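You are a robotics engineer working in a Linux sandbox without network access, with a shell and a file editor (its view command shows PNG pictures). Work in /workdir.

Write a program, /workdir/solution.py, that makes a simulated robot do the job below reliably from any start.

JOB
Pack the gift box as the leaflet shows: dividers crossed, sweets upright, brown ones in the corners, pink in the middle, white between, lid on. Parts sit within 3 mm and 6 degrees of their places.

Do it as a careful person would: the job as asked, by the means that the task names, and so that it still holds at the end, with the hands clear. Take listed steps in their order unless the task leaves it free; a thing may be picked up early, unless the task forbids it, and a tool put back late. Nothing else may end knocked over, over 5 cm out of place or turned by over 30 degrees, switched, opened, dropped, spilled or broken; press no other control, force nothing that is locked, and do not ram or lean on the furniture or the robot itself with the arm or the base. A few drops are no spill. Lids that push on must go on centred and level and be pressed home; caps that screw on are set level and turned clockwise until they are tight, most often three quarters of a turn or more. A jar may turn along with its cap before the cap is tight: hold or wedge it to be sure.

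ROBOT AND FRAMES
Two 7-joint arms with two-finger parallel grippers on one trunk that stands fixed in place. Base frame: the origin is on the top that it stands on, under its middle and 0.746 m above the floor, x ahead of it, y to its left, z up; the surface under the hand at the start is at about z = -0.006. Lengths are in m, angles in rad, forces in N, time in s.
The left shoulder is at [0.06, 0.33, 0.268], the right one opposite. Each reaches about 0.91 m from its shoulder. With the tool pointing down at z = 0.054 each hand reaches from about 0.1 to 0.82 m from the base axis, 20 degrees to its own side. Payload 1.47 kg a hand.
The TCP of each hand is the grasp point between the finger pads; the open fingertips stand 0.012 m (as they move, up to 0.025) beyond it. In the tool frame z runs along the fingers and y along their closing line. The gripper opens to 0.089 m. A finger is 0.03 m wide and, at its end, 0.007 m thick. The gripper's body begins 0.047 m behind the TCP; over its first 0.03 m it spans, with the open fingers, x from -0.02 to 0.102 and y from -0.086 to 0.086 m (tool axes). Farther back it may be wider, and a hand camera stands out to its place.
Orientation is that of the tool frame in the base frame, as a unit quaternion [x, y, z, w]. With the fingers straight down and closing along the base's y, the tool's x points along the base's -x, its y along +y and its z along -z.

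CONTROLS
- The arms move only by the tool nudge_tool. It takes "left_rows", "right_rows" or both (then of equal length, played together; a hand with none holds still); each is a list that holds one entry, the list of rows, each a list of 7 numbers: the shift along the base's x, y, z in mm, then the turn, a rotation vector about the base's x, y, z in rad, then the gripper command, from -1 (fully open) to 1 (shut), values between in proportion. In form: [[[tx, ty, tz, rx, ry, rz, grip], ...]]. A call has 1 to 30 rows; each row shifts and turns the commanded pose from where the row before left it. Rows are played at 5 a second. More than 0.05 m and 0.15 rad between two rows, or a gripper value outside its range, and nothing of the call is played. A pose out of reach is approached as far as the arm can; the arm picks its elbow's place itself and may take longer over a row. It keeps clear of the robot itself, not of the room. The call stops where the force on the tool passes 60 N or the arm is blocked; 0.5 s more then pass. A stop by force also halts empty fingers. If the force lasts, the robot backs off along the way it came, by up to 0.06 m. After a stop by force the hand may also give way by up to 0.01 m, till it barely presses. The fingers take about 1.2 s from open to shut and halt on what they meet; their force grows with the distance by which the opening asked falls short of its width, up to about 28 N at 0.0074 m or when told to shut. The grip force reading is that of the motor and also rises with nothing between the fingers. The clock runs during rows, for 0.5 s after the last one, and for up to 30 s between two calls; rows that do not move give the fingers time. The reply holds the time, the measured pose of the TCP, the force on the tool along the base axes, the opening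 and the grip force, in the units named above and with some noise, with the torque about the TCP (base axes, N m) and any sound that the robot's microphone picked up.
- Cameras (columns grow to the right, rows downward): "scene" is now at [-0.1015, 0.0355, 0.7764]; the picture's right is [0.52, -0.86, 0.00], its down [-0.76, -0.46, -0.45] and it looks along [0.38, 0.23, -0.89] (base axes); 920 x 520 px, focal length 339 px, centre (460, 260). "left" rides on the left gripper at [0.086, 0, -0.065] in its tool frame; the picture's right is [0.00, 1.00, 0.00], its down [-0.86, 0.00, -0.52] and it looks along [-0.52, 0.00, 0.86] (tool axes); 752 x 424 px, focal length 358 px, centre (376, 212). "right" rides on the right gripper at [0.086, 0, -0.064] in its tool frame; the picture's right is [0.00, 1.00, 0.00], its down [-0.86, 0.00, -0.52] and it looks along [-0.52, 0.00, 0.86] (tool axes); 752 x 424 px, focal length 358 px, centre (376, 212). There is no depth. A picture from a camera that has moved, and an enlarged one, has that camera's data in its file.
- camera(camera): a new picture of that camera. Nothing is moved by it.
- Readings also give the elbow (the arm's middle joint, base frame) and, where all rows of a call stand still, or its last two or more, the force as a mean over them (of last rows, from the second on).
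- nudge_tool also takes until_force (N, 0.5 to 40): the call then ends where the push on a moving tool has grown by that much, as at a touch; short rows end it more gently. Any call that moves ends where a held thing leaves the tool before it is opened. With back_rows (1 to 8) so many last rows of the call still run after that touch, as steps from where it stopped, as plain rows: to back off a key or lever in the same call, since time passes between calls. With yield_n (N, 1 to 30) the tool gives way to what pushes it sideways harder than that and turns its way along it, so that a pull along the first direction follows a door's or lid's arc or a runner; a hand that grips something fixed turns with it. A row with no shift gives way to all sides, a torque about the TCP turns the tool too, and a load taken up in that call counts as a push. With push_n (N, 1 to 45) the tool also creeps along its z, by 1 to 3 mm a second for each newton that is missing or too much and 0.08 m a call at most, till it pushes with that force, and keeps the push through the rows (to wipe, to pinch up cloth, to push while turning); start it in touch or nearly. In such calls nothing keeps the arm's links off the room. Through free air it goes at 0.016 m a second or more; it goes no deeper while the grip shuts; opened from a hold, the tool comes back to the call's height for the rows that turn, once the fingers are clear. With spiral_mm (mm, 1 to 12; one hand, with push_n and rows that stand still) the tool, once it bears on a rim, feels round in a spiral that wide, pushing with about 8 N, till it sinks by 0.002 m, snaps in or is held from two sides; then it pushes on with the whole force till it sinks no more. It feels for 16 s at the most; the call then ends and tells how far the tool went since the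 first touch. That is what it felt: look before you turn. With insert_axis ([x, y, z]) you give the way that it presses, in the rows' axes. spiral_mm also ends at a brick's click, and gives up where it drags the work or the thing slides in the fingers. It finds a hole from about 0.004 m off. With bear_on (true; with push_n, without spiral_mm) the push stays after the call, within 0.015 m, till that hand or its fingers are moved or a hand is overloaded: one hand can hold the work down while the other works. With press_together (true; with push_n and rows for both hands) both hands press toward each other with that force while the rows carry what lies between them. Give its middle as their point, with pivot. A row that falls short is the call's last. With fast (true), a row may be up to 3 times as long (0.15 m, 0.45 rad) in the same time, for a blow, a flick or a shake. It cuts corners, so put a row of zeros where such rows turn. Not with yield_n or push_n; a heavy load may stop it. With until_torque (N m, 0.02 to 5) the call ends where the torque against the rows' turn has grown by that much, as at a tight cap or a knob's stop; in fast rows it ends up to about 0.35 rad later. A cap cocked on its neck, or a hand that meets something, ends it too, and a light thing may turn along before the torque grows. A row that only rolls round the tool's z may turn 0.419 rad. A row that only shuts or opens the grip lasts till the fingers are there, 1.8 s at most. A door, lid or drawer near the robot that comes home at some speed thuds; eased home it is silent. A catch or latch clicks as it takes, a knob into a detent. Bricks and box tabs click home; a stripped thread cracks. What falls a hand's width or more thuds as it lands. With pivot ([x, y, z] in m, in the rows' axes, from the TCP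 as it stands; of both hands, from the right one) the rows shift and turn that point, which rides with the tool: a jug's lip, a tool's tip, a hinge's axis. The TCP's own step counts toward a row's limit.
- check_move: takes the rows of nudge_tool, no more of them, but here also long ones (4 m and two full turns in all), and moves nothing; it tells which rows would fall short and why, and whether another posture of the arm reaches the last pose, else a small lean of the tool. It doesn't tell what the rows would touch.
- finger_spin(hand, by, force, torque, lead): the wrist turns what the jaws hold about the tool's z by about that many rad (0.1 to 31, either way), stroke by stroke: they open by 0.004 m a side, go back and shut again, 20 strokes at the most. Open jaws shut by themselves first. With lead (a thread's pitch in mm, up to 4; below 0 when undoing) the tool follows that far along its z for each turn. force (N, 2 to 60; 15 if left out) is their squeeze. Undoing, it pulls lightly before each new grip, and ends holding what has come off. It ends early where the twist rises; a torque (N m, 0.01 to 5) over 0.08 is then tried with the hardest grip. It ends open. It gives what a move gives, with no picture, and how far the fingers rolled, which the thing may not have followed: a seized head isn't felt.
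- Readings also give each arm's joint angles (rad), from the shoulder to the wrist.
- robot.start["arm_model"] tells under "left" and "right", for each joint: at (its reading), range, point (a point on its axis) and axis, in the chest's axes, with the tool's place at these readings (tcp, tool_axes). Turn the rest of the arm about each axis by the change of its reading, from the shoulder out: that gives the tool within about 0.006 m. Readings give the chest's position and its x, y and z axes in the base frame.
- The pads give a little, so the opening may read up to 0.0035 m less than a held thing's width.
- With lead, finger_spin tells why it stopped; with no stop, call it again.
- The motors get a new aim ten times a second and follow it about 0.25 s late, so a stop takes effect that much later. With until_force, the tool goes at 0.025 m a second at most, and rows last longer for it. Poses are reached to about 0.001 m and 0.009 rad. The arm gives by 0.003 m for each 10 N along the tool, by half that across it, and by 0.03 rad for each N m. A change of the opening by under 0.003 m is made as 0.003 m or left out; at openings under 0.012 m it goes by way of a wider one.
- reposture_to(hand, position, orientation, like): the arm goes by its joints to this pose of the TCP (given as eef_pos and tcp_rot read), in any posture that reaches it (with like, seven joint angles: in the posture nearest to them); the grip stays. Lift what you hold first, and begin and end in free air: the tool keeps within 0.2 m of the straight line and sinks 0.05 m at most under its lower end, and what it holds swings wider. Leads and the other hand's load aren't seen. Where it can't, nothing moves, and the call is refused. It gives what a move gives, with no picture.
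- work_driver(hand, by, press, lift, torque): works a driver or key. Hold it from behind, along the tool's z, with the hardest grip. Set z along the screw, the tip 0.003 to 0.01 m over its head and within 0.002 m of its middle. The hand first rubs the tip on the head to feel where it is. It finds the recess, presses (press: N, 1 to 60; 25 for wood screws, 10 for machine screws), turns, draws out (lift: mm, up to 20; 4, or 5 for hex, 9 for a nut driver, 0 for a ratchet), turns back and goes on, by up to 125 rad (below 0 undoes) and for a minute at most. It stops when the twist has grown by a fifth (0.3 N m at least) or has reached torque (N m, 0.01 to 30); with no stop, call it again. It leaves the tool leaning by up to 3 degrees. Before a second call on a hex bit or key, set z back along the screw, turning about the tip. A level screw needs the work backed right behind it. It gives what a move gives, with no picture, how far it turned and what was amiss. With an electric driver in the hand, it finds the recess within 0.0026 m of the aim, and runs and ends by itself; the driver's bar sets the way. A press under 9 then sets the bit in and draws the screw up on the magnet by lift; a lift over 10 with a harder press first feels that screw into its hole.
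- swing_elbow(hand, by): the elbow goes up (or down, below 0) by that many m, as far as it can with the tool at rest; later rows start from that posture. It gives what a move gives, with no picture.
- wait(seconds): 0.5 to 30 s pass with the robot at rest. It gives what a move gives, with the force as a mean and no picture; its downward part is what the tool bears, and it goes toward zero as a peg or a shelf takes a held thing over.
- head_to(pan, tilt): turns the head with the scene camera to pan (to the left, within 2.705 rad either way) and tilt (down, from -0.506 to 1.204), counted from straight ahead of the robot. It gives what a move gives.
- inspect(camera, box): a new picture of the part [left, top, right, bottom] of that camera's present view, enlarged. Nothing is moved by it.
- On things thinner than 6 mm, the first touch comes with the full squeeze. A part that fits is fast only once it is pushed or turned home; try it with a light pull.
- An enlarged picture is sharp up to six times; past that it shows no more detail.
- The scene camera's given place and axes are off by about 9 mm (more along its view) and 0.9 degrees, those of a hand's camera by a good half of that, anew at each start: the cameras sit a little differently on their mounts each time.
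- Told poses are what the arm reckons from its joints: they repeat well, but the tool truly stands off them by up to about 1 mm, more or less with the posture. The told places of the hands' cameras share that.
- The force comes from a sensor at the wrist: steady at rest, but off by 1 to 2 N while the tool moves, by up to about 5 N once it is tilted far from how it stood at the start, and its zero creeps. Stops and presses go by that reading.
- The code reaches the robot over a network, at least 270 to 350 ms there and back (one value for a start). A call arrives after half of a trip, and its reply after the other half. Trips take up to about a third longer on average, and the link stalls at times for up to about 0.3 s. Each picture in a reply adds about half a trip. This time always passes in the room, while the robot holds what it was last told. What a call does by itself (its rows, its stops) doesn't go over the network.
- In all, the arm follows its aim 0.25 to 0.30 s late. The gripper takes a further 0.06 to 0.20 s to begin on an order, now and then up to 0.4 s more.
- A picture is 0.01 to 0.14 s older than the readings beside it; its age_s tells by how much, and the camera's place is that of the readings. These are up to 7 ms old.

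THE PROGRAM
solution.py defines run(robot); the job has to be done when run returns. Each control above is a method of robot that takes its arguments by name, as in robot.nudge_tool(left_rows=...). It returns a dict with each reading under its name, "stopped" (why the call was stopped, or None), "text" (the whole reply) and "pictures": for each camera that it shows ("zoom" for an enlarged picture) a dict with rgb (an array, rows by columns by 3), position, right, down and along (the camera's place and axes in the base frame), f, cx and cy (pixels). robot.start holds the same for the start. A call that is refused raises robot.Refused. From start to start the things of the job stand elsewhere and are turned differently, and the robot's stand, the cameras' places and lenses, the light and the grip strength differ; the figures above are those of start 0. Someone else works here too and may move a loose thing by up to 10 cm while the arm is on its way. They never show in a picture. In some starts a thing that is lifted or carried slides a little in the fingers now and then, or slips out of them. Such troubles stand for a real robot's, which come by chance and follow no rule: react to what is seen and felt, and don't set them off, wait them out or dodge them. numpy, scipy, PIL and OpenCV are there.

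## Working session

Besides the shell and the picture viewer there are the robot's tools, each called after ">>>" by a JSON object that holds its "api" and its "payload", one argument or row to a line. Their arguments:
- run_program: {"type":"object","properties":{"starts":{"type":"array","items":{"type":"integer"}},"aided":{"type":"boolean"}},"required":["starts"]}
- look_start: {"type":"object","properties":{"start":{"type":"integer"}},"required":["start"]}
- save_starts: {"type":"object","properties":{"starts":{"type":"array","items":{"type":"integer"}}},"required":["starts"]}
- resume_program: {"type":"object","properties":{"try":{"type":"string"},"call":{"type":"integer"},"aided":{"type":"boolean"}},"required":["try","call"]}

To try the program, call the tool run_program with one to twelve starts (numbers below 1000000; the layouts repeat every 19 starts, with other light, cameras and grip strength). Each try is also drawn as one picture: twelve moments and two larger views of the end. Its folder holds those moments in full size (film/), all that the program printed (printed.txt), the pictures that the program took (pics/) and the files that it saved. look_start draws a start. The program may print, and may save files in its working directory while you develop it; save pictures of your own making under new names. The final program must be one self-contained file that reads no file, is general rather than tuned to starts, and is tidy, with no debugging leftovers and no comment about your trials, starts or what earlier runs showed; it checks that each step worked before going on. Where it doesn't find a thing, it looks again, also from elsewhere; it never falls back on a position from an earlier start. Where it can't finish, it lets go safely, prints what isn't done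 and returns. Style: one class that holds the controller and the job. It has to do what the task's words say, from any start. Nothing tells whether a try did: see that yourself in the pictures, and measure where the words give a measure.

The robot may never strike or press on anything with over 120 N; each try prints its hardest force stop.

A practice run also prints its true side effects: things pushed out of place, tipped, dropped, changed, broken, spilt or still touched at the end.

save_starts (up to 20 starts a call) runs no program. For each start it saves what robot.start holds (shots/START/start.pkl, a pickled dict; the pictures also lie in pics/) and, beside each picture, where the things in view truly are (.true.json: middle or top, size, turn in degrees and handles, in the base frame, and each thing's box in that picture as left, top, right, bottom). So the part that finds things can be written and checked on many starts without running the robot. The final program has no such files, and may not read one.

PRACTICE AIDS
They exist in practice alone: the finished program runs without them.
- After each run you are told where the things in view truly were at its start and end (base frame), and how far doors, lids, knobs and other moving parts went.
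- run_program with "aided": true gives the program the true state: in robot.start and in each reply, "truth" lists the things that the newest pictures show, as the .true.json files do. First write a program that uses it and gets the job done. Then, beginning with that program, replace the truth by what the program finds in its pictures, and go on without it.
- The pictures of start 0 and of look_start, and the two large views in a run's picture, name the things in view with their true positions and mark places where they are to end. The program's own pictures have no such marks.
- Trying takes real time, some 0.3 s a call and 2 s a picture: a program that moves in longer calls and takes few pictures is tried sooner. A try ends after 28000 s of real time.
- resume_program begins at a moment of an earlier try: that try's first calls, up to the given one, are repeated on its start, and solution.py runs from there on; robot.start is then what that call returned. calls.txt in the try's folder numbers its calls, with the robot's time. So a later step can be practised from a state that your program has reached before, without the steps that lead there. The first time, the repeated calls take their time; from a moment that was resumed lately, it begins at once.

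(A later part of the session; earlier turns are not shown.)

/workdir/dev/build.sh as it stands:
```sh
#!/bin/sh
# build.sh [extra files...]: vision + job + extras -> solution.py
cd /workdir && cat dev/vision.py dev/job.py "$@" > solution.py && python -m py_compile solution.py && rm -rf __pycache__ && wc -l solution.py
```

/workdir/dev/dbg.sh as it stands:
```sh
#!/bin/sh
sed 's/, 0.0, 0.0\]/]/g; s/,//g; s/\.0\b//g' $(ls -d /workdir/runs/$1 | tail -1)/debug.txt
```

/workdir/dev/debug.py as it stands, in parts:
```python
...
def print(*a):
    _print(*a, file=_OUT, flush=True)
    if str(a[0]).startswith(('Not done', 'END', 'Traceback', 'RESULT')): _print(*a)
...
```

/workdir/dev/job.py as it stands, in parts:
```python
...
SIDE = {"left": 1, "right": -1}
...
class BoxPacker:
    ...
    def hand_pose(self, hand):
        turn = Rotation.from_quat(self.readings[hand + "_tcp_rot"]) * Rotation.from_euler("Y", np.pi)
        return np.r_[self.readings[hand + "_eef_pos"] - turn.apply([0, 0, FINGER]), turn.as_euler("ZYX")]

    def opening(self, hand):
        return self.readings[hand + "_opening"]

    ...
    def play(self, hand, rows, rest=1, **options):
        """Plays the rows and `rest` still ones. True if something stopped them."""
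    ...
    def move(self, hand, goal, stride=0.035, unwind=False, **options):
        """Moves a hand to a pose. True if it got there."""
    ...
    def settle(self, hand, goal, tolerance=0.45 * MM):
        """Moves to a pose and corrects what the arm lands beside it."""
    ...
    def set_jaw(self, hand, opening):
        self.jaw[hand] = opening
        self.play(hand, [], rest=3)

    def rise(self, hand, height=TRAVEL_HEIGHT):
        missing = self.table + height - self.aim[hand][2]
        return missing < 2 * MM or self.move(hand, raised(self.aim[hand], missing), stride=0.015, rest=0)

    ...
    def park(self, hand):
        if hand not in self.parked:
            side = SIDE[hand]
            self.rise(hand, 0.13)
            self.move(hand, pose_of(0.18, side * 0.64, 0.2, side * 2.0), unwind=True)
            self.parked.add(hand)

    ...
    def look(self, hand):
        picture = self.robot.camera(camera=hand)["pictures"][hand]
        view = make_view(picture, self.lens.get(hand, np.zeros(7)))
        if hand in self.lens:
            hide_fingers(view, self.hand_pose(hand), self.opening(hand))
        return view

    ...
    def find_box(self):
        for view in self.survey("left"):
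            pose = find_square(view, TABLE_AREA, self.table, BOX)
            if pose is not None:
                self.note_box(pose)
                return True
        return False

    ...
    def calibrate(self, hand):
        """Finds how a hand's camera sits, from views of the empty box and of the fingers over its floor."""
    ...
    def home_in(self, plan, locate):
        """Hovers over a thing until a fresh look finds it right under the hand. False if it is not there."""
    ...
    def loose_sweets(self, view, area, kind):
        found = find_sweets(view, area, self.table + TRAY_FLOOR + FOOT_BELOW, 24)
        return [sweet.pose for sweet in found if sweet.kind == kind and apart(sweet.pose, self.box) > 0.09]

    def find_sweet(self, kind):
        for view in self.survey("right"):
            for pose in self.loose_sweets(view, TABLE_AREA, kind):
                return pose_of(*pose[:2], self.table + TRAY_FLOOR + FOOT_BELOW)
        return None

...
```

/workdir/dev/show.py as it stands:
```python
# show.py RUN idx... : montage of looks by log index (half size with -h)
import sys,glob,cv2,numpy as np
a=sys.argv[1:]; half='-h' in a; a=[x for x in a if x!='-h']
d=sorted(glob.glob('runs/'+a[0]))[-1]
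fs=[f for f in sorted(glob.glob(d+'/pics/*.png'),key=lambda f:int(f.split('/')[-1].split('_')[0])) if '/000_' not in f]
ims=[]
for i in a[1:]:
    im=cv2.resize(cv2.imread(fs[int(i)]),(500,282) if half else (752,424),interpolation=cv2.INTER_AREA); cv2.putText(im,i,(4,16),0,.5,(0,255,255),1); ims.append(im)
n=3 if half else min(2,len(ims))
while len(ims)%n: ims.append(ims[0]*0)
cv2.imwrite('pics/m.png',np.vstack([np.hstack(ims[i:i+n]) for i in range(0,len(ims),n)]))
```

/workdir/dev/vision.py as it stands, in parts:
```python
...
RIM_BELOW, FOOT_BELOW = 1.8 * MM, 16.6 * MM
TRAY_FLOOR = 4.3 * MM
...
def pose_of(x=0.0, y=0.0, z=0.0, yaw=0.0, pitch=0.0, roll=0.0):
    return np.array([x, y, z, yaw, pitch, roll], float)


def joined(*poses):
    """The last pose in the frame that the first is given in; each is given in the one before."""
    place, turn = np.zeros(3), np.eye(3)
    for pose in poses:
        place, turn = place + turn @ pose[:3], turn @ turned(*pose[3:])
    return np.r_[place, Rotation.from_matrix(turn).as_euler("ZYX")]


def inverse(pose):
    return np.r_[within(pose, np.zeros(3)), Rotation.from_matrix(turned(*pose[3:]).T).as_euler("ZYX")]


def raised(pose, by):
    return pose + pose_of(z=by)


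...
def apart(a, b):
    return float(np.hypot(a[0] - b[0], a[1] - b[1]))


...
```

```bash
cd /workdir && for d in runs/016_start*; do echo $d; grep -E '^T|FAILED' $d/debug.txt; done | cut -c1-200
```

```text
runs/016_start13
T floor 0.4 [-0.1, 0.3, 0.2] [455.8, -321.3, -2.3, -17.2, 0.0, 0.0]
T 0.016 28.7 29.2/1.1 29.2/1.0 29.2/1.0 | 29.2/1.3 29.2/1.3 29.2/1.0 | 33.6/1.1! 29.2/0.1 29.2/0.6 | 28.3/0.0! 28.8/0.0 28.8/0.6 |
T 0.017 28 27.6/0.1 27.6/0.1 27.6/0.1 | 28.1/0.2 28.1/1.0 28.1/0.4 | 28.1/0.8 28.1/0.6 28.1/0.6 | 28.8/1.8 28.8/0.6 28.8/1.0 |
T 0.015 28.5 29.2/1.8 29.2/1.3 29.2/1.1 | 29.7/2.8 29.7/3.1 29.7/2.3 | 29.9/3.2 29.9/3.2 29.9/3.0 | 29.9/2.8 29.9/2.5 29.9/3.0 |
runs/016_start18
T floor -0.61 [-0.3, -0.2, 0.4] [312.3, -279.5, 2.2, -17.2, 0.0, 0.0]
T 0.016 28.7 29.2/0.6 29.2/1.1 29.2/0.9 | 28.8/0.7 28.8/1.1 28.8/0.9 | 29.2/0.5 29.2/1.5 29.2/1.4 | 29.2/0.4 29.2/0.7 29.2/0.5 |
T 0.017 28 28.8/0.6 28.8/1.3 28.8/0.8 | 28.1/1.0 28.1/1.0 28.1/1.0 | 28.1/3.4 28.1/3.0 28.1/3.7 | 28.4/1.4 28.4/2.1 28.4/1.3 |
T 0.015 28.5 28.8/1.8 28.8/1.7 28.8/1.1 | 28.4/2.6 28.4/2.8 28.4/3.4 | 29.2/1.6 29.2/1.9 29.2/2.3 | 28.8/2.6 28.8/3.3 28.8/2.8 |
runs/016_start22
T floor -0.59 [-0.1, -0.1, 0.2] [447.5, -306.6, 1.7, -17.2, 0.0, 0.0]
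T 0.016 28.7 34.8/1.4! 28.9/0.0 28.9/0.2 | 28.9/0.0 28.9/0.0 28.9/0.0 | 28.9/0.0 28.9/0.0 28.9/0.0 | 28.9/0.0 28.9/0.1 28.9/0.0 |
T 0.017 28 28.3/0.6 27.9/0.1 27.9/0.1 | 28.3/0.7 27.9/0.1 27.9/0.0 | 28.3/1.0 28.9/1.4 28.9/0.8 | 27.9/0.8 27.9/0.4 27.9/0.8 |
T 0.015 28.5 38.4/0.1! 28.3/0.1 27.9/0.1 | 28.3/0.9 28.3/0.2 28.3/0.0 | 28.3/0.7 28.3/0.0 28.3/0.1 | 28.9/0.7 28.9/0.5 28.9/0.7 |
runs/016_start28
T floor -0.35 [0.3, -0.1, 0.5] [343.9, -295.5, -3.6, -17.2, 0.0, 0.0]
T 0.016 28.7 30.1/1.6 30.1/1.4 30.1/1.8 | 29.5/2.4 29.5/1.6 29.5/1.9 | 29.5/1.5 29.5/1.7 29.5/1.9 | 29.5/1.1 29.5/0.5 29.5/0.7 |
T 0.017 28 35.3/1.0! 27.6/0.1! 27.6/0.0 | 28.8/2.8 28.8/2.6 28.8/2.4 | 28.8/2.2 28.8/2.7 28.8/2.4 | 28.5/1.9 28.5/2.8 28.5/2.1 |
T 0.015 28.5 30.1/2.9 30.1/2.9 28.5/0.1! | 27.6/21.0 29.5/1.9! 29.5/2.0 | 29.5/2.6 29.5/3.1 29.5/2.5 | 30.1/3.5 30.1/3.6 30.1/3.1 |
runs/016_start3
T floor 0.34 [0.1, 0.1, 0.1] [447.3, -307.1, 0.8, -17.2, 0.0, 0.0]
T 0.016 28.7 28.8/2.4 28.8/2.9 28.8/3.0 | 29.7/1.9 29.7/1.8 29.7/1.4 | 29.1/1.0 29.1/1.5 29.1/1.4 | 30.3/1.0! 28.8/0.0 28.8/0.1 |
T 0.017 28 27.9/0.0 27.9/0.0 27.9/0.0 | 27.9/0.0 27.9/0.0 27.9/0.0 | 27.9/0.1 27.9/0.0 27.9/0.0 | 28.5/0.9 28.5/1.4 28.5/1.1 |
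T 0.015 28.5 29.1/1.4 29.1/0.8 29.1/0.5 | 32.1/0.6! 28.8/0.6 28.8/0.5 | 28.8/0.1 28.8/0.3 28.8/0.0 | 28.8/0.3 28.8/0.1 28.8/0.3 |
runs/016_start32
T floor 0.5 [0.1, 0.0, 0.2] [456.7, -320.9, -2.3, -17.2, 0.0, 0.0]
T 0.016 28.7 34.3/1.1! 29.0/1.7 29.0/1.8 | 29.7/2.2 29.7/2.1 29.7/2.5 | 30.1/3.3 30.1/3.1 30.1/3.3 | 29.7/2.8 29.7/1.9 29.7/2.3 |
T 0.017 28 28.3/1.1! 28.7/1.3 28.7/1.5 | 28.7/2.4 28.7/3.2 28.7/2.6 | 29.0/3.4 29.0/3.1 29.0/2.7 | 29.7/2.8 29.7/2.6 29.7/2.9 |
T 0.015 28.5 29.7/3.0 29.7/2.7 29.7/2.7 | 30.1/4.1 30.1/4.2 30.1/3.0 | 30.4/3.2 28.7/0.0! 28.7/0.0 | 30.1/2.7 30.1/2.9 30.1/2.4 |
runs/016_start33
T floor 0.08 [0.3, 0.0, 0.2] [342.8, -324.6, -4.3, -17.2, 0.0, 0.0]
T 0.016 28.7 28.8/0.0! 28.8/0.1 28.8/0.1 | 28.8/0.1 28.8/0.1 28.8/0.0 | 28.8/0.1 28.8/0.1 28.8/0.0 | 28.8/0.2 28.8/0.1 28.8/0.1 |
T 0.017 28 27.5/0.1 27.5/0.0 27.5/0.0 | 27.5/0.1 27.5/0.0 27.5/0.0 | 28.2/0.2 28.2/0.9 28.2/0.6 | 28.2/0.7 28.2/0.7 28.2/0.1 |
<< FAILED home_in call 174
T 0.015 28.5 28.5/0.5 28.5/0.5 28.5/1.2 | 29.1/0.9 29.1/2.0 29.1/1.7 | 32.3/0.9! 28.8/0.1 28.8/1.7 |
runs/016_start37
T floor -0.43 [-0.3, -0.2, 0.7] [312.1, -279.0, 1.8, -17.2, 0.0, 0.0]
T 0.016 28.7 29.0/1.3 29.0/0.7 29.0/1.0 | 28.4/0.5 28.4/0.5 28.4/0.6 | 28.7/0.9 28.7/0.4 28.7/0.6 | 28.7/0.6 28.7/0.7 28.7/0.5 |
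T 0.017 28 28.4/0.7 28.4/0.6 28.4/1.1 | 30.7/0.2! 28.1/0.1 28.1/0.1 | 28.1/0.0 28.1/0.1 28.1/0.2 | 28.1/0.0 28.1/0.0 28.1/0.2 |
T 0.015 28.5 28.7/0.0 28.7/0.1 28.7/0.1 | 28.7/0.1 28.7/0.1 28.7/0.2 | 29.0/0.0 28.7/0.0 28.7/0.1 | 29.0/0.0 29.0/0.6 29.0/0.5 |
runs/016_start41
T floor -0.11 [0.1, -0.2, 0.0] [447.1, -307.3, 1.3, -17.2, 0.0, 0.0]
T 0.016 28.7 28.9/0.0! 28.9/0.0 28.9/0.0 | 28.9/0.1 28.9/0.0 28.9/0.1 | 28.9/0.1 28.9/0.1 28.9/0.0 | 28.9/0.0 28.9/0.0 28.9/0.0 |
T 0.017 28 28.1/0.1 28.1/0.0 28.1/0.0 | 28.1/0.1 28.1/0.0 28.1/0.1 | 28.1/0.1 28.1/0.1 28.1/0.0 | 28.1/0.0 28.1/0.1 28.1/0.0 |
T 0.015 28.5 27.8/1.7 27.8/1.8 27.8/2.2 | 28.9/1.7 28.9/1.3 28.9/1.1 | 32.6/1.4! 28.9/1.1 28.9/0.7 | 29.2/0.0! 28.9/0.1 28.9/0.1 |
runs/016_start47
T floor 0.06 [0.2, -0.3, 0.2] [328.6, -270.2, -3.5, -17.2, 0.0, 0.0]
T 0.016 28.7 28.3/0.1! 28.3/0.0 28.3/0.1 | 28.3/0.1 28.3/0.0 28.3/0.0 | 28.3/0.1 28.3/0.1 28.3/0.2 | 28.3/0.1 28.3/0.0 28.3/0.0 |
T 0.017 28 28.3/0.0 28.3/0.0 28.3/0.0 | 28.3/0.1 28.3/0.0 28.3/0.1 | 28.3/0.0 28.3/0.2 28.3/0.0 | 28.3/0.0 28.3/0.1 28.3/0.1 |
<< FAILED home_in call 168
T 0.015 28.5 28.9/0.8 28.9/1.1 28.9/1.3 | 29.3/3.4 29.3/2.6 29.3/3.0 | 38.0/0.1! 28.9/0.0 28.9/0.0 |
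runs/016_start9
T floor -0.13 [-0.2, -0.1, 0.2] [343.4, -295.4, -3.7, -17.2, 0.0, 0.0]
T 0.016 28.7 29.6/1.1 29.6/0.7 29.6/0.9 | 29.3/1.8 29.3/1.5 29.3/1.9 | 29.3/0.8 29.3/0.2 29.3/0.6 | 28.7/0.6 28.7/0.9 28.7/1.0 |
T 0.017 28 28.4/1.9 28.4/1.1 28.4/1.4 | 32.8/1.5! 28.1/0.0 28.1/0.1 | 28.7/1.0 28.7/1.4 28.7/1.5 | 28.1/1.3 28.1/1.5 28.1/1.3 |
T 0.015 28.5 29.3/2.1 29.3/2.5 29.3/2.2 | 29.6/1.7! 29.3/1.3 29.3/1.3 | 29.3/1.4 29.3/1.8 29.3/2.9 | 29.3/0.7 29.3/0.3 29.3/0.4 |
```

```bash
cd /workdir && cat dev/x2.py; for d in runs/01[012]_start*; do echo $d $(grep -c '^T\|^grip' $d/debug.txt) $(grep -o 'STOPPED call [0-9]*' $d/debug.txt | tr '\n' ' ') $(grep -o "KIND = '[a-z]*'\|find_sweet \['[a-z]*'" $d/solution.py $d/debug.txt -h| head -1); done; grep -h '^grip' runs/010*/debug.txt
```

```text
def _main(j):
    j.robot.head_to(pan=0.0, tilt=1.1)
    for hand in SIDE: j.move(hand, np.r_[0.35, j.aim[hand][1], 0.28, j.aim[hand][3:]])
    KIND = ['pink', 'white', 'brown'][int(j.robot.start['pictures']['scene']['f'] * 10) % 3]; print('KIND', KIND)
    j.find_box(); h = 'right'
    j.calibrate(h) or j.calibrate(h)
    s = j.find_sweet(KIND); s[3] = -.6; j.jaw[h] = .044
    plan = SimpleNamespace(hand=h, thing=s, grip=pose_of(z=.016 - FOOT_BELOW))
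    j.home_in(plan, lambda v, n: pose_of(*min(j.loose_sweets(v, (*n[:2], .15), KIND), key=lambda q: apart(q, n))[:3], n[3]))
    j.settle(h, joined(plan.thing, plan.grip)); j.set_jaw(h, .0283); print('first', j.opening(h), j.readings[h + '_grasp_force'])
    p = joined(j.box, pose_of(z=BOX_FLOOR + FOOT_BELOW)); p[3] = -.4
    assert j.travel(h, p); j.measure_box(j.look(h)); p[:2] = j.box[:2]
    j.settle(h, raised(joined(p, plan.grip), .001)); j.set_jaw(h, .044)
    rng = np.random.default_rng(int(abs(s[0]) * 1e6)); R = []
    def see(p):
        v = j.look(h); return _fit([v], SWEETS[KIND], p, [.005, .005, 0, 0, 0, 0], .006)
    p, sh = see(p)
    for k in range(36):
        tips, ask, rel, back = rng.choice([.015, .0165, .018]), rng.choice([.0278, .0283, .0288]), rng.choice([.032, .035]), rng.choice([0, .008])
        j.jaw[h] = .042
        if k % 6 == 5: p[3] = -.4 - rng.random() * .7
        g = joined(p, pose_of(-back, 0, tips - FOOT_BELOW)); j.settle(h, g); h0 = j.hand_pose(h)
        j.set_jaw(h, ask)
        j.settle(h, raised(g, .023 - tips)); h1 = j.hand_pose(h)
        o, f = j.opening(h), j.readings[h + '_grasp_force']
        j.set_jaw(h, rel)
        exp = joined(h1, joined(inverse(h0), p) * [1, 0, 1, 0, 0, 0]); exp[2:] = p[2:]
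        p, sh = see(exp)
        e1 = within(exp, p[:3])[:2]
        if sh < .5: break
        pinch, drag = rng.choice([.024, .0255, .027]), rng.choice([-.003, 0, .003])
        j.set_jaw(h, pinch); f2 = j.readings[h + '_grasp_force']; fz = j.readings[h + '_ft_force'][2]
        if drag: j.move(h, joined(j.aim[h], pose_of(drag)), stride=.001)
        h2 = j.hand_pose(h); j.set_jaw(h, .033)
        exp = joined(h2, joined(inverse(h1), p) * [1, 0, 1, 0, 0, 0]); exp[2:] = p[2:]
        p, _ = see(exp)
        R.append([tips, ask, rel, back, h0[2] - p[2] + FOOT_BELOW, o, f / 1000, *e1, sh / 1000, pinch, drag, h1[2] - p[2] + FOOT_BELOW, f2 / 1000, fz / 1000, *within(exp, p[:3])[:2]]); print('T', np.array(R[-1]) * 1000)
    pickle.dump(np.array(R) * 1000, open('R.pkl', 'wb'))
    j.rise(h); j.robot.head_to(pan=2.0, tilt=0)
runs/010_start1 0
runs/010_start13 9 find_sweet ['pink'
runs/010_start14 0
runs/010_start18 0
runs/010_start3 9 find_sweet ['pink'
runs/010_start9 0
runs/011_start13 60 STOPPED call 25 STOPPED call 48 find_sweet ['pink'
runs/011_start14 60 STOPPED call 52 STOPPED call 389 find_sweet ['pink'
runs/011_start3 60 STOPPED call 27 find_sweet ['pink'
runs/011_start9 60 STOPPED call 28 STOPPED call 29 find_sweet ['pink'
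runs/012_start1 36 find_sweet ['brown'
runs/012_start13 36 find_sweet ['brown'
runs/012_start14 36 STOPPED call 206 STOPPED call 432 find_sweet ['pink'
runs/012_start18 36 find_sweet ['white'
runs/012_start3 1 STOPPED call 27 find_sweet ['pink'
runs/012_start9 36 STOPPED call 93 STOPPED call 487 find_sweet ['pink'
grip 0.013 0.0293 0.0308 3.1
grip 0.013 0.0293 0.0308 2.7
grip 0.013 0.0293 0.0304 2.1
grip 0.013 0.0293 0.0313 2.9
grip 0.013 0.0293 0.0304 2.3
grip 0.013 0.0293 0.032 5.0
grip 0.013 0.0293 0.0308 2.7
grip 0.013 0.0293 0.0308 2.6
grip 0.013 0.0293 0.0313 3.7
grip 0.013 0.0293 0.0297 1.6
grip 0.013 0.0293 0.0312 5.9
grip 0.013 0.0293 0.0321 6.1
grip 0.013 0.0293 0.0312 3.1
grip 0.013 0.0293 0.0321 5.5
grip 0.013 0.0293 0.0315 4.0
grip 0.013 0.0293 0.0312 4.1
grip 0.013 0.0293 0.0312 6.0
grip 0.013 0.0293 0.0324 6.5
```

```bash
cd /workdir
cat > dev/x4.py <<'EOF'
def _main(j):
    j.robot.head_to(pan=0.0, tilt=1.1)
    for hand in SIDE: j.move(hand, np.r_[0.35, j.aim[hand][1], 0.28, j.aim[hand][3:]])
    j.find_box(); h = 'right'; KIND = 'pink'
    j.calibrate(h) or j.calibrate(h)
    s = j.find_sweet(KIND); s[3] = -.3
    plan = SimpleNamespace(hand=h, thing=s, grip=pose_of(z=.016 - FOOT_BELOW))
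    def loc(v, near):
        f = j.loose_sweets(v, (*near[:2], .055), KIND)
        return pose_of(*min(f, key=lambda p: apart(p, near))[:3], near[3]) if f else None
    rd = lambda: '%.1f/%.1f%s' % (j.opening(h) * 1000, j.readings[h + '_grasp_force'], '!' if j.readings['stopped'] else '')
    at = lambda tips: joined(plan.thing, pose_of(z=tips / 1000 - FOOT_BELOW))
    for args in SETS:
        out = []
        for k in range(4):
            j.jaw[h] = .044; plan.thing[3] -= .13
            if not j.home_in(plan, loc): break
            out += take(j, h, at, rd, *args)
            g = j.aim[h].copy()
            j.move(h, raised(g, .03), stride=.006); out.append('^' + rd())
            j.move(h, raised(g, .03) + pose_of(y=.03)); j.move(h, raised(g, .03)); out.append(rd())
            if k == 0: j.look(h)
            j.move(h, raised(g, .001), stride=.006, rest=2)
            j.set_jaw(h, .044); out.append('|')
        print('T', args, ' '.join(out))
    j.rise(h); j.park(h); j.robot.head_to(pan=2.7, tilt=-.5)
EOF
cat > dev/x5.py <<'EOF'
SETS = [(15, 28.7), (15, 28), (15, 27.3)]
def take(j, h, at, rd, tips, ask):
    j.jaw[h] = ask / 1000
    j.settle(h, at(25))
    j.move(h, raised(j.aim[h], (tips - 25) / 1000), stride=.001, rest=2)
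    return [rd() + 'z%.1f' % j.readings[h + '_ft_force'][2]]
EOF
dev/build.sh dev/debug.py dev/x4.py dev/x5.py
```

```text
1133 solution.py
```

>>> {"api": "run_program", "payload": {
  "starts": [3,9,13,22,28,33,37,41,47],
  "aided": true
}}

```text
start 3: the program ran to its end; ended at 274 s after 145 calls; force stops 0; side effects: sweet strawberry1 broken; picture: runs/017_start3/film.png
truly, at the start (base frame, m): 
truly, at the end (base frame, m): 
END t 270.3 calls 145

start 9: the program ran to its end; ended at 340 s after 183 calls; force stops 0; side effects: none; picture: runs/017_start9/film.png
truly, at the start (base frame, m): 
truly, at the end (base frame, m): 
END t 337.2 calls 183

start 13: the program ran to its end; ended at 222 s after 112 calls; force stops 0; side effects: sweet strawberry1 broken; picture: runs/017_start13/film.png
truly, at the start (base frame, m): 
truly, at the end (base frame, m): 
END t 218.3 calls 112

start 22: the program ran to its end; ended at 316 s after 177 calls; force stops 0; side effects: none; picture: runs/017_start22/film.png
truly, at the start (base frame, m): 
truly, at the end (base frame, m): 
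END t 312.9 calls 177

start 28: the program ran to its end; ended at 343 s after 179 calls; force stops 0; side effects: none; picture: runs/017_start28/film.png
truly, at the start (base frame, m): 
truly, at the end (base frame, m): 
END t 339.4 calls 179

start 33: the program ran to its end; ended at 330 s after 177 calls; force stops 0; side effects: sweet strawberry1 broken; picture: runs/017_start33/film.png
truly, at the start (base frame, m): 
truly, at the end (base frame, m): 
END t 326.2 calls 177

start 37: the program ran to its end; ended at 265 s after 138 calls; force stops 0; side effects: sweet strawberry1 broken; picture: runs/017_start37/film.png
truly, at the start (base frame, m): 
truly, at the end (base frame, m): 
END t 261.5 calls 138

start 41: the program ran to its end; ended at 313 s after 168 calls; force stops 0; side effects: sweet strawberry1 broken; picture: runs/017_start41/film.png
truly, at the start (base frame, m): 
truly, at the end (base frame, m): 
END t 309.3 calls 168

start 47: the program ran to its end; ended at 320 s after 169 calls; force stops 0; side effects: sweet strawberry1 broken; picture: runs/017_start47/film.png
truly, at the start (base frame, m): 
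truly, at the end (base frame, m): 
END t 317.1 calls 169
```

```bash
cd /workdir && for d in runs/017_start*; do echo $d; grep -E '^T|FAILED' $d/debug.txt; done | cut -c1-200
```

```text
runs/017_start13
T (15, 28.7) 29.7/1.1z1.6 ^29.2/1.0 29.2/0.7 | 29.7/1.8z5.6 ^28.8/1.4 28.8/1.7 | 28.3/14.5z2.3 ^28.3/0.3 28.3/0.1 | 29.7/1.5z2.4 ^29.2/0.7 29.2/0.4 |
<< FAILED home_in call 106
T (15, 28) 29.2/1.6z4.7 ^28.3/1.4 28.3/1.4 | 29.2/1.8z5.9 ^28.3/1.3 28.3/0.9 | 29.2/3.3z6.0 ^29.7/0.7! 28.1/0.1 |
<< FAILED home_in call 109
T (15, 27.3) 
runs/017_start22
T (15, 28.7) 29.6/0.7z1.4 ^29.6/1.1 29.6/1.1 | 29.3/1.3z1.8 ^29.3/1.5 29.3/1.8 | 29.3/0.6z1.0 ^28.9/0.1 28.9/0.0 | 29.3/1.4z-0.1 ^29.3/1.4 29.3/1.2 |
T (15, 28) 29.3/2.5z2.3 ^29.3/2.2 29.3/1.9 | 28.9/1.9z2.6 ^28.9/2.2 28.9/2.3 | 28.3/1.0z1.5 ^28.3/1.6 28.3/1.5 | 29.3/1.4z2.0 ^29.3/1.3 29.3/1.3 |
T (15, 27.3) 28.3/3.5z4.9 ^28.3/3.1 28.3/2.9 | 28.3/3.1z3.5 ^28.3/3.3 28.3/3.0 | 27.9/2.1z2.7 ^27.9/2.5 27.9/1.6 | 28.3/2.8z3.1 ^28.3/2.2 28.3/2.4 |
runs/017_start28
T (15, 28.7) 29.5/1.1z4.3 ^29.5/0.6 29.5/0.7 | 29.1/1.8z5.6 ^29.1/1.9 29.1/0.9 | 29.5/1.8z2.7 ^29.5/0.6 29.5/1.3 | 29.1/1.8z4.8 ^28.8/1.5 28.8/0.4 |
T (15, 28) 29.1/2.8z9.0 ^28.8/2.1 28.8/2.1 | 28.8/2.3z10.2 ^28.5/1.3 28.5/1.6 | 29.1/2.1z7.3 ^28.8/1.1 28.8/1.1 | 28.8/2.8z6.8 ^28.5/1.4 28.5/2.0 |
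T (15, 27.3) 28.5/2.2z10.5 ^27.9/1.7 27.9/1.1 | 28.5/2.0z10.5 ^27.9/1.8 27.9/1.7 | 27.9/1.5z11.2 ^27.6/1.6 27.6/1.6 | 28.8/2.5z7.8 ^28.5/2.0 28.5/1.3 |
runs/017_start3
T (15, 28.7) 30.0/3.2z-0.3 ^29.7/1.0 29.7/1.6 | 29.7/2.2z5.7 ^28.8/1.0 28.8/1.1 | 24.3/10.5z0.5 ^28.5/0.2 28.5/0.1 | 28.5/0.1z-0.5 ^28.5/0.1 28.5/0.1 |
T (15, 28) 28.5/0.1z-0.1 ^28.5/0.1 28.5/0.0 | 28.5/0.2z-0.3 ^28.5/0.0 28.5/0.0 | 28.5/0.0z-0.2 ^28.5/0.0 28.5/0.0 | 28.5/0.4z-0.4 ^28.5/0.2 28.5/0.1 |
<< FAILED home_in call 142
T (15, 27.3) 27.9/1.5z2.7 ^27.6/1.0 27.6/1.1 | 27.9/2.4z2.8 ^27.3/0.0 27.3/0.0 |
runs/017_start33
T (15, 28.7) 29.1/0.8z0.8 ^29.1/1.0 29.1/0.7 | 28.8/1.2z1.3 ^28.8/1.7 28.8/1.3 | 29.1/1.0z1.7 ^29.1/1.1 29.1/0.8 | 29.1/0.8z1.2 ^29.1/0.5 29.1/0.5 |
T (15, 28) 28.5/0.4z1.5 ^28.5/0.9 28.5/1.0 | 28.8/1.8z0.4 ^28.8/1.6 28.8/1.6 | 28.5/0.4z0.4 ^28.8/0.3 28.8/0.3 | 28.2/0.9z1.0 ^28.2/0.7 28.2/0.4 |
T (15, 27.3) 27.2/1.0z1.8 ^27.2/0.7 27.2/0.2 | 27.5/0.1z1.9 ^27.2/0.1 27.2/0.0 | 27.5/0.7z1.8 ^27.2/0.0 27.2/0.0 | 27.5/1.3z1.0 ^27.2/0.1 27.2/0.1 |
runs/017_start37
T (15, 28.7) 29.0/0.0z1.3 ^29.0/0.4 29.0/1.0 | 29.0/2.1z3.0 ^28.4/0.4 28.4/0.2 | 29.0/1.5z2.4 ^28.7/0.0 28.7/0.8 | 29.0/0.8z2.6 ^28.7/0.8 28.7/0.6 |
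T (15, 28) 28.4/1.2z2.4 ^28.1/1.0 28.1/0.6 | 38.0/0.1z0.7 ^28.1/0.5 28.1/0.4 | 28.7/2.1z3.1 ^28.4/1.0 28.4/0.9 | 28.7/1.7z3.2 ^28.4/0.1 28.4/0.2 |
<< FAILED home_in call 135
T (15, 27.3) 28.1/1.6z2.7 ^28.1/1.3 27.7/0.1 |
runs/017_start41
T (15, 28.7) 29.2/0.5z0.9 ^29.2/0.6 29.2/0.6 | 29.6/1.0z0.9 ^29.2/0.3 29.2/0.5 | 28.5/0.7z1.0 ^28.9/0.1 28.9/1.0 | 28.9/0.2z0.3 ^28.9/0.5 29.2/0.9 |
T (15, 28) 28.5/0.6z1.3 ^28.5/0.9 28.5/0.9 | 28.5/1.2z1.4 ^28.5/0.0! 28.5/0.1 | 28.5/0.1z-0.2 ^28.5/0.1 28.5/0.0 | 27.8/0.0z-0.3 ^27.8/0.1 27.8/0.0 |
T (15, 27.3) 27.8/0.1z0.0 ^27.8/0.0 27.8/0.1 | 27.8/0.3z0.5 ^27.8/0.3 27.8/0.8 | 28.1/0.8z-0.1 ^27.8/0.1 27.8/0.0 | 28.1/0.7z0.4 ^28.1/0.9 28.1/0.2 |
runs/017_start47
T (15, 28.7) 29.6/1.1z3.2 ^29.3/0.7 29.3/0.7 | 38.7/0.1z-0.2 ^28.9/1.0 28.9/0.8 | 29.6/0.9z3.9 ^28.9/0.4 28.9/0.4 | 29.3/0.6z1.0 ^29.3/0.7 29.3/0.9 |
T (15, 28) 27.6/0.1z0.3 ^27.9/0.5 27.9/0.3 | 27.9/0.0z0.5 ^27.9/0.7 27.9/0.3 | 28.3/0.7z0.3 ^28.3/0.3 28.3/0.4 | 27.9/0.1z0.1 ^27.9/0.1 27.9/0.0 |
T (15, 27.3) 28.3/3.0z6.0 ^27.6/0.7 27.6/0.8 | 35.2/0.9z-0.2 ^27.2/0.0 27.2/0.0 | 27.2/0.1z-0.2 ^27.2/0.0 27.2/0.0 | 27.2/0.0z-0.3 ^27.2/0.1 27.2/0.1 |
runs/017_start9
<< FAILED calibrate call 13
T (15, 28.7) 29.6/1.5z4.7 ^29.3/0.5 29.3/0.8 | 28.7/0.9z7.2 ^28.7/1.3 28.7/1.0 | 29.6/1.1z4.5 ^29.3/0.8 29.3/1.1 | 28.7/1.6z3.2 ^28.7/1.2 28.7/1.1 |
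T (15, 28) 28.7/1.6z9.9 ^27.5/0.2 27.5/0.1 | 28.7/2.5z9.7 ^28.4/1.5 28.4/0.9 | 28.4/1.8z8.7 ^28.1/0.8 28.1/0.8 | 28.7/1.8z5.6 ^28.4/0.8 28.4/1.3 |
T (15, 27.3) 28.4/2.0z10.3 ^28.1/0.2 28.1/0.9 | 28.1/2.6z12.6 ^27.5/1.1 27.3/1.2 | 28.4/2.2z10.2 ^28.1/1.8 28.1/2.0 | 28.1/2.8z11.7 ^27.5/1.5 27.3/1.6 |
```

```bash
cd /workdir && dev/dbg.sh 017_start47 | sed -n '9,20p' | cut -c1-100; sed -n '30,46p' runs/017_start47/calls.txt | tr '\n' ';'
cat > solution.py <<'EOF'
def run(robot):
    g = 1 - 2 * 30 / 88.8
    r = robot.start
    for k in range(10):
        print(r.get('time_s'), r.get('right_opening'), r.get('right_grasp_force'), r.get('right_ft_force'), r.get('stopped'))
        if k < 6: robot.camera(camera='right')
        r = robot.wait(seconds=0.5)
    print(r['text'])
EOF
```

```text
   look 4 call 19 scene survey
>> home_in [] call 19 t 49.6
   look 5 call 21 right home_in
   look 6 call 23 right home_in
    settle [-0 0 0.8 0 0 0.2]
   look 7 call 32 right _main
>> home_in [] call 34 t 77.2
   look 8 call 37 right home_in
    settle [-0.3 0 0.4 0.2 -0 0.3]
>> home_in [] call 44 t 96.2
   look 9 call 47 right home_in
    settle [0.2 -0.1 0.4 -0.1 0.1 0.1]
30 71.3 s nudge_tool;31 72.6 s nudge_tool;32 72.9 s camera;33 75.3 s nudge_tool;34 77.2 s nudge_tool;35 79.0 s nudge_tool;36 80.5 s nudge_tool;37 80.8 s camera;38 83.0 s nudge_tool;39 87.1 s nudge_tool;40 89.4 s nudge_tool;41 90.7 s nudge_tool;42 92.0 s nudge_tool;43 94.2 s nudge_tool;44 96.2 s nudge_tool;45 97.9 s nudge_tool;46 99.4 s nudge_tool;
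```

>>> {"api": "resume_program", "payload": {
  "try": "015_start37",
  "call": 43,
  "aided": true
}}

```text
start 37: the program ran to its end; ended at 108 s after 16 calls; force stops 0; side effects: sweet strawberry1 broken; picture: runs/018_start37/film.png
truly, at the start (base frame, m): 
truly, at the end (base frame, m): 
90.8 0.0393 0.4 [-0.1, 0.2, 0.2] stopped in row 3 (right hand): the held thing left the tool; the commanded pose is now the measured one
92.7 0.0304 0.1 [0.0, 0.1, 0.1] None
94.6 0.0304 0.0 [-0.3, 0.2, 0.1] None
96.5 0.0304 0.1 [-0.3, 0.4, 0.0] None
98.3 0.0304 0.0 [-0.2, -0.1, -0.1] None
100.2 0.0304 0.0 [-0.1, 0.1, 0.0] None
102.0 0.0304 0.0 [0.0, 0.4, -0.1] None
103.4 0.0304 0.1 [-0.1, 0.1, -0.1] None
104.7 0.0304 0.0 [-0.2, 0.2, 0.1] None
106.1 0.0304 0.0 [-0.3, 0.3, 0.1] None
time_s: 107.5
left_eef_pos: [0.1797, 0.6404, 0.2247]
left_tcp_rot: [0.841, -0.542, 0.0, 0.001]
left_ft_force: [-0.4, 0.0, -0.4]
left_mean force: [-0.2, 0.01, -0.47]
left_moment: [-0.01, -0.06, 0.0]
left_opening: 0.0888
left_grasp_force: 0.1
left_joint angles: [-0.222, -0.717, -0.822, 2.463, -0.529, 1.264, -1.871]
left_elbow: [-0.11, 0.331, 0.512]
right_eef_pos: [0.3118, -0.2781, 0.0375]
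right_tcp_rot: [0.279, 0.96, -0.001, 0.0]
right_ft_force: [0.1, 0.2, 0.1]
right_mean force: [-0.11, 0.18, 0.12]
right_moment: [-0.03, 0.02, 0.0]
right_opening: 0.0304
right_grasp_force: 0.1
right_joint angles: [1.3, -0.794, -1.361, 2.899, -1.15, 0.873, -1.59]
right_elbow: [0.0552, -0.538, 0.4809]
chest position: [0.0, -0.0, 0.268]
chest axes: [[1.0, 0.0, 0.0], [0.0, 1.0, 0.0], [0.0, 0.0, 1.0]]
head pan, tilt: [0.002, 1.1]
```

```bash
cd /workdir
cat > dev/x5.py <<'EOF'
SETS = [(14.5, 26), (14.5, 26.5), (14.5, 27)]
def take(j, h, at, rd, tips, ask):
    j.settle(h, at(tips))
    j.set_jaw(h, ask / 1000)
    return [rd()]
EOF
dev/build.sh dev/debug.py dev/x4.py dev/x5.py
```

```text
1132 solution.py
```

>>> {"api": "run_program", "payload": {
  "starts": [3,9,13,14,22,28,32,33,37,41,47,52],
  "aided": true
}}

```text
start 3: the program ran to its end; ended at 308 s after 174 calls; force stops 0; side effects: none; picture: runs/019_start3/film.png
truly, at the start (base frame, m): 
truly, at the end (base frame, m): 
END t 304.7 calls 174

start 9: the program ran to its end; ended at 298 s after 172 calls; force stops 0; side effects: none; picture: runs/019_start9/film.png
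truly, at the start (base frame, m): 
truly, at the end (base frame, m): 
END t 294.9 calls 172

start 13: the program ran to its end; ended at 290 s after 158 calls; force stops 0; side effects: none; picture: runs/019_start13/film.png
truly, at the start (base frame, m): 
truly, at the end (base frame, m): 
END t 287.1 calls 158

start 14: the program ran to its end; ended at 303 s after 177 calls; force stops 0; side effects: none; picture: runs/019_start14/film.png
truly, at the start (base frame, m): 
truly, at the end (base frame, m): 
END t 299.5 calls 177

start 22: the program ran to its end; ended at 297 s after 177 calls; force stops 0; side effects: none; picture: runs/019_start22/film.png
truly, at the start (base frame, m): 
truly, at the end (base frame, m): 
END t 294.0 calls 177

start 28: the program ran to its end; ended at 230 s after 124 calls; force stops 0; side effects: none; picture: runs/019_start28/film.png
truly, at the start (base frame, m): 
truly, at the end (base frame, m): 
END t 226.4 calls 124

start 32: the program ran to its end; ended at 320 s after 182 calls; force stops 0; side effects: none; picture: runs/019_start32/film.png
truly, at the start (base frame, m): 
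truly, at the end (base frame, m): 
END t 316.6 calls 182

start 33: the program ran to its end; ended at 108 s after 55 calls; force stops 0; side effects: sweet strawberry1 broken; picture: runs/019_start33/film.png
truly, at the start (base frame, m): 
truly, at the end (base frame, m): 
END t 104.2 calls 55

start 37: the program ran to its end; ended at 311 s after 176 calls; force stops 0; side effects: sweet strawberry1 broken; picture: runs/019_start37/film.png
truly, at the start (base frame, m): 
truly, at the end (base frame, m): 
END t 307.6 calls 176

start 41: the program ran to its end; ended at 302 s after 173 calls; force stops 0; side effects: none; picture: runs/019_start41/film.png
truly, at the start (base frame, m): 
truly, at the end (base frame, m): 
END t 299.0 calls 173

start 47: the program ran to its end; ended at 132 s after 69 calls; force stops 0; side effects: sweet strawberry1 broken; picture: runs/019_start47/film.png
truly, at the start (base frame, m): 
truly, at the end (base frame, m): 
END t 128.4 calls 69

start 52: the program ran to its end; ended at 74 s after 30 calls; force stops 0; side effects: none; picture: runs/019_start52/film.png
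truly, at the start (base frame, m): 
truly, at the end (base frame, m): 
END t 70.3 calls 30
```

```bash
cd /workdir && for d in runs/019_start*; do echo $d; grep -E '^T|FAILED' $d/debug.txt; done | cut -c1-200
```

```text
runs/019_start13
T (14.5, 26) 29.2/6.8 ^29.2/7.2 29.2/6.7 | 28.8/7.4 ^28.8/7.3 28.8/7.3 | 28.8/7.2 ^28.8/7.5 28.8/7.4 | 28.8/6.9 ^28.8/7.1 28.8/6.5 |
T (14.5, 26.5) 28.3/4.8 ^28.3/4.7 28.3/4.9 | 28.8/4.5 ^28.8/4.9 28.8/4.7 | 29.2/7.2 ^29.2/6.6 29.2/7.4 | 29.2/5.3 ^29.2/5.3 29.2/5.6 |
T (14.5, 27) 28.8/3.9 ^28.8/4.0 28.8/3.4 | 29.7/4.8 ^29.7/4.9 29.7/4.9 | 29.7/5.4 ^29.7/5.6 29.7/5.9 | 29.7/5.6 ^29.7/5.2 29.7/5.1 |
runs/019_start14
T (14.5, 26) 29.0/7.1 ^29.0/7.6 29.0/7.4 | 29.0/8.5 ^29.0/8.2 29.0/8.0 | 29.7/7.9 ^29.7/7.4 29.7/7.5 | 29.7/8.4 ^29.7/8.0 29.7/8.2 |
T (14.5, 26.5) 29.0/6.0 ^29.0/6.4 29.0/6.0 | 29.7/5.8 ^29.7/5.2 29.7/5.0 | 30.0/7.3 ^30.0/7.4 30.0/7.5 | 29.7/7.4 ^29.7/7.8 29.7/7.7 |
T (14.5, 27) 29.0/5.1 ^29.0/5.0 29.0/5.0 | 29.7/6.2 ^29.7/5.9 29.7/6.7 | 30.4/7.2 ^30.4/7.3 30.4/7.6 | 30.0/5.5 ^30.0/5.2 30.0/5.6 |
runs/019_start22
T (14.5, 26) 28.3/5.1 ^28.3/5.2 28.3/5.4 | 28.3/5.0 ^28.3/4.9 28.3/5.5 | 27.9/5.5 ^27.9/5.4 27.9/5.9 | 28.3/5.2 ^28.3/4.8 28.3/5.5 |
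T (14.5, 26.5) 28.9/4.1 ^28.9/4.4 28.9/4.6 | 28.9/5.4 ^28.9/4.9 28.9/5.1 | 27.9/4.5 ^27.9/4.6 27.9/4.8 | 28.9/4.5 ^28.9/3.8 28.9/4.5 |
T (14.5, 27) 29.3/2.8 ^29.3/2.9 29.3/3.4 | 28.9/3.8 ^28.9/4.1 28.9/3.7 | 28.3/3.4 ^28.3/2.3 28.3/3.0 | 28.9/3.6 ^28.9/3.2 28.9/3.5 |
runs/019_start28
T (14.5, 26) 29.1/6.9 ^29.1/7.0 29.1/7.0 | 29.5/7.5 ^29.5/7.2 29.5/7.4 | 29.1/8.3 ^29.1/7.8 29.1/8.4 | 28.8/5.1 ^28.8/5.9 24.5/0.0! |
<< FAILED home_in call 71
T (14.5, 26.5) 
T (14.5, 27) 29.5/6.1 ^29.5/6.3 29.1/5.9 | 29.5/6.5 ^29.5/6.7 29.5/6.8 | 30.1/6.3 ^30.1/6.0 30.1/5.9 | 29.1/4.8 ^29.1/5.1 29.1/4.5 |
runs/019_start3
T (14.5, 26) 27.9/5.4 ^27.6/4.3 27.6/4.1 | 28.5/5.3 ^28.5/5.5 28.5/5.5 | 27.9/5.0 ^27.9/5.2 27.9/5.4 | 27.9/6.4 ^27.9/6.2 27.9/6.5 |
T (14.5, 26.5) 28.5/5.6 ^28.5/5.6 28.5/5.5 | 28.5/4.9 ^28.5/4.2 28.5/4.0 | 27.9/3.7 ^27.9/3.9 27.9/4.0 | 28.5/6.3 ^28.5/5.3 28.5/5.5 |
T (14.5, 27) 28.8/5.3 ^28.8/5.1 28.8/5.2 | 28.8/5.8 ^28.8/5.4 28.8/5.2 | 28.8/4.3 ^28.8/4.2 28.8/4.8 | 28.8/4.1 ^28.8/4.3 28.8/4.0 |
runs/019_start32
<< FAILED calibrate call 14
T (14.5, 26) 28.7/6.0 ^28.7/6.0 28.7/5.3 | 29.7/8.7 ^29.7/8.4 29.7/8.7 | 29.7/8.1 ^29.7/7.6 29.7/8.5 | 29.0/8.4 ^29.0/8.4 29.0/8.1 |
T (14.5, 26.5) 28.7/5.2 ^28.7/5.8 28.7/5.1 | 29.7/6.4 ^29.7/6.5 29.7/6.5 | 30.1/8.3 ^30.1/8.6 30.1/8.2 | 29.7/7.3 ^29.7/6.9 29.7/6.9 |
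T (14.5, 27) 29.0/4.5 ^29.0/5.1 29.0/4.3 | 30.1/5.4 ^30.1/5.9 30.1/5.4 | 30.1/8.0 ^30.1/7.8 30.1/7.9 | 30.1/6.4 ^30.1/6.6 30.1/6.3 |
runs/019_start33
<< FAILED home_in call 36
T (14.5, 26) 29.1/0.5! ^26.2/0.0 26.2/0.1 |
<< FAILED home_in call 50
T (14.5, 26.5) 26.2/0.0 ^26.2/0.1 26.2/0.1 |
<< FAILED home_in call 52
T (14.5, 27) 
runs/019_start37
T (14.5, 26) 27.1/3.4 ^27.1/2.9 27.1/3.5 | 27.7/2.8 ^27.7/3.0 27.7/3.4 | 27.1/3.5 ^27.1/3.9 27.1/3.8 | 27.7/3.9 ^27.7/4.1 27.7/3.4 |
T (14.5, 26.5) 27.1/2.5 ^27.1/2.7 27.1/2.5 | 30.0/1.4! ^26.4/0.8 26.4/0.8 | 26.4/0.4 ^26.4/0.4 26.4/0.7 | 26.7/0.8 ^26.4/0.1 26.4/0.0 |
T (14.5, 27) 27.7/0.0 ^27.7/0.0 27.7/0.0 | 27.7/0.3 ^27.7/0.2 27.7/0.3 | 27.1/0.8 ^27.1/0.6 27.1/0.3 | 27.7/1.0 ^27.7/0.8 27.7/0.9 |
runs/019_start41
T (14.5, 26) 27.8/3.4 ^27.8/4.0 27.8/3.7 | 28.1/3.4 ^28.1/3.4 28.1/3.5 | 27.4/4.2 ^27.4/4.2 27.4/3.6 | 27.8/3.0 ^27.8/3.9 27.8/3.5 |
T (14.5, 26.5) 28.1/3.2 ^28.1/2.9 28.1/2.8 | 28.1/2.7 ^28.1/3.2 28.1/3.2 | 28.1/2.7 ^28.1/2.8 28.1/2.4 | 28.1/2.9 ^28.1/2.5 28.1/3.2 |
T (14.5, 27) 28.5/2.9 ^28.5/2.1 28.5/3.6 | 28.9/3.9 ^28.9/3.8 28.9/3.8 | 28.5/1.9 ^28.5/2.9 28.5/2.3 | 28.5/3.4 ^28.5/2.5 28.5/2.9 |
runs/019_start47
<< FAILED home_in call 62
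T (14.5, 26) 27.9/4.7 ^27.9/4.4 27.9/4.8 | 27.9/5.2 ^27.9/5.1 27.9/5.6 | 27.6/4.0! ^32.8/1.0! 25.6/0.1 |
<< FAILED home_in call 64
T (14.5, 26.5) 
<< FAILED home_in call 66
T (14.5, 27) 
runs/019_start52
<< FAILED calibrate call 13
<< FAILED calibrate call 20
<< FAILED home_in call 23
T (14.5, 26) 
<< FAILED home_in call 25
T (14.5, 26.5) 
<< FAILED home_in call 27
T (14.5, 27) 
runs/019_start9
T (14.5, 26) 28.7/6.2 ^28.7/6.5 28.7/5.9 | 29.3/5.3 ^29.3/5.7 29.3/6.2 | 28.7/4.9 ^28.7/5.2 28.7/5.1 | 28.4/4.8 ^28.4/4.8 28.4/5.2 |
T (14.5, 26.5) 28.7/5.6 ^28.7/5.5 28.7/6.4 | 29.3/6.2 ^29.3/5.6 29.3/6.4 | 28.7/5.7 ^28.7/5.1 28.7/5.2 | 28.4/4.9 ^28.4/4.9 28.4/5.0 |
T (14.5, 27) 29.3/4.3 ^29.3/4.1 29.3/5.0 | 29.3/4.9 ^29.3/5.4 29.3/5.1 | 29.3/5.7 ^29.3/5.2 29.3/6.0 | 28.7/4.4 ^28.7/4.8 28.7/5.0 |
```

```bash
cd /workdir
cat > dev/x6.py <<'EOF'
def _main(j):
    j.robot.head_to(pan=0.0, tilt=1.1)
    for hand in SIDE: j.move(hand, np.r_[0.35, j.aim[hand][1], 0.28, j.aim[hand][3:]])
    j.find_box(); h = 'right'; KIND = 'pink'
    j.calibrate(h) or j.calibrate(h) or j.calibrate(h)
    s = j.find_sweet(KIND); s[3] = -.3
    plan = SimpleNamespace(hand=h, thing=s, grip=pose_of(z=.016 - FOOT_BELOW))
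    def loc(v, near):
        f = j.loose_sweets(v, (*near[:2], .055), KIND)
        return pose_of(*min(f, key=lambda p: apart(p, near))[:3], near[3]) if f else None
    rd = lambda: '%.1f/%.1f%s' % (j.opening(h) * 1000, j.readings[h + '_grasp_force'], '!' if j.readings['stopped'] else '')
    j.jaw[h] = .044; assert j.home_in(plan, loc); p = plan.thing; rng = np.random.default_rng(int(abs(s[0]) * 1e6)); out = []
    for k in range(COUNT):
        p[3] = -.2 - .7 * rng.random()
        j.move(h, joined(p, pose_of(0, rng.normal() * .0004, TIPS / 1000 - FOOT_BELOW)), stride=.015, rest=2)
        take(j, h); out.append(rd())
        if not j.readings['stopped']: j.play(h, [], rest=3)
        if j.readings['stopped']: out.append('KICK ' + rd()); break
        j.set_jaw(h, WIDE / 1000)
        p[:2] = joined(j.hand_pose(h), joined(inverse(j.hand_pose(h)), p) * [1, 0, 1, 0, 0, 0])[:2]
    print('T', k, ' '.join(out[:3]), '...', ' '.join(out[-4:]))
    j.set_jaw(h, .044); j.rise(h); j.park(h); j.robot.head_to(pan=2.7, tilt=-.5)
EOF
cat > dev/x5.py <<'EOF'
COUNT, TIPS, WIDE = 40, 14.5, 44
def take(j, h): j.set_jaw(h, .0248)
EOF
dev/build.sh dev/debug.py dev/x6.py dev/x5.py; dev/dbg.sh 019_start52 | head -20;  dev/dbg.sh 019_start32 | head -14; dev/dbg.sh 015_start13 | head -14;python dev/show.py 019_start52 0 1 2 3 4 5 -h
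```

```text
1125 solution.py
>> find_box [] call 3 t 4.6
   look 0 call 6 scene survey
>> calibrate ['right'] call 6 t 15.3
   look 1 call 8 right calibrate
   look 2 call 10 right calibrate
>> find_box [] call 10 t 25.7
   look 3 call 13 scene survey
<< FAILED calibrate call 13
>> calibrate ['right'] call 13 t 34.8
   look 4 call 15 right calibrate
   look 5 call 17 right calibrate
>> find_box [] call 17 t 45.2
   look 6 call 20 scene survey
<< FAILED calibrate call 20
>> find_sweet ['pink'] call 20 t 54
   look 7 call 21 scene survey
>> home_in [] call 21 t 54
   look 8 call 23 right home_in
<< FAILED home_in call 23
T (14.5 26) 
>> find_box [] call 3 t 4.6
   look 0 call 6 scene survey
>> calibrate ['right'] call 6 t 14.7
   look 1 call 8 right calibrate
   look 2 call 10 right calibrate
   look 3 call 14 right calibrate
    lens [0.2 -1.1 -3.4 0 0 -0.2] -0.0068 [385.9 -34.4 -4.8 7.2] 0.016666666666666666
<< FAILED calibrate call 14
>> calibrate ['right'] call 14 t 35.1
   look 4 call 17 right calibrate
   look 5 call 19 right calibrate
   look 6 call 23 right calibrate
    lens [0.9 -1.2 -4.3 0.1 -0.3 0.1] -0.0011 [432.9 -56.2 -5 6.7] 0.7888888888888889
>> find_sweet ['pink'] call 23 t 52.5
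>> find_box [] call 3 t 4.8
   look 0 call 7 scene survey
   look 1 call 8 scene survey
>> calibrate ['right'] call 8 t 19.3
   look 2 call 10 right calibrate
   look 3 call 12 right calibrate
   look 4 call 16 right calibrate
    lens [11.1 -6.6 -0.1 -3 -4.1 3.9] 0.0208 [394.4 -35.3 -5.5 1.4] 0.15254237288135594
<< FAILED calibrate call 16
>> calibrate ['right'] call 16 t 41.2
   look 5 call 19 right calibrate
   look 6 call 21 right calibrate
   look 7 call 25 right calibrate
    lens [0.7 -1.5 -0.4 -0 -0.6 -0.7] -0.0026 [393.2 -14.2 -4.4 7.1] 0.791907514450867
```

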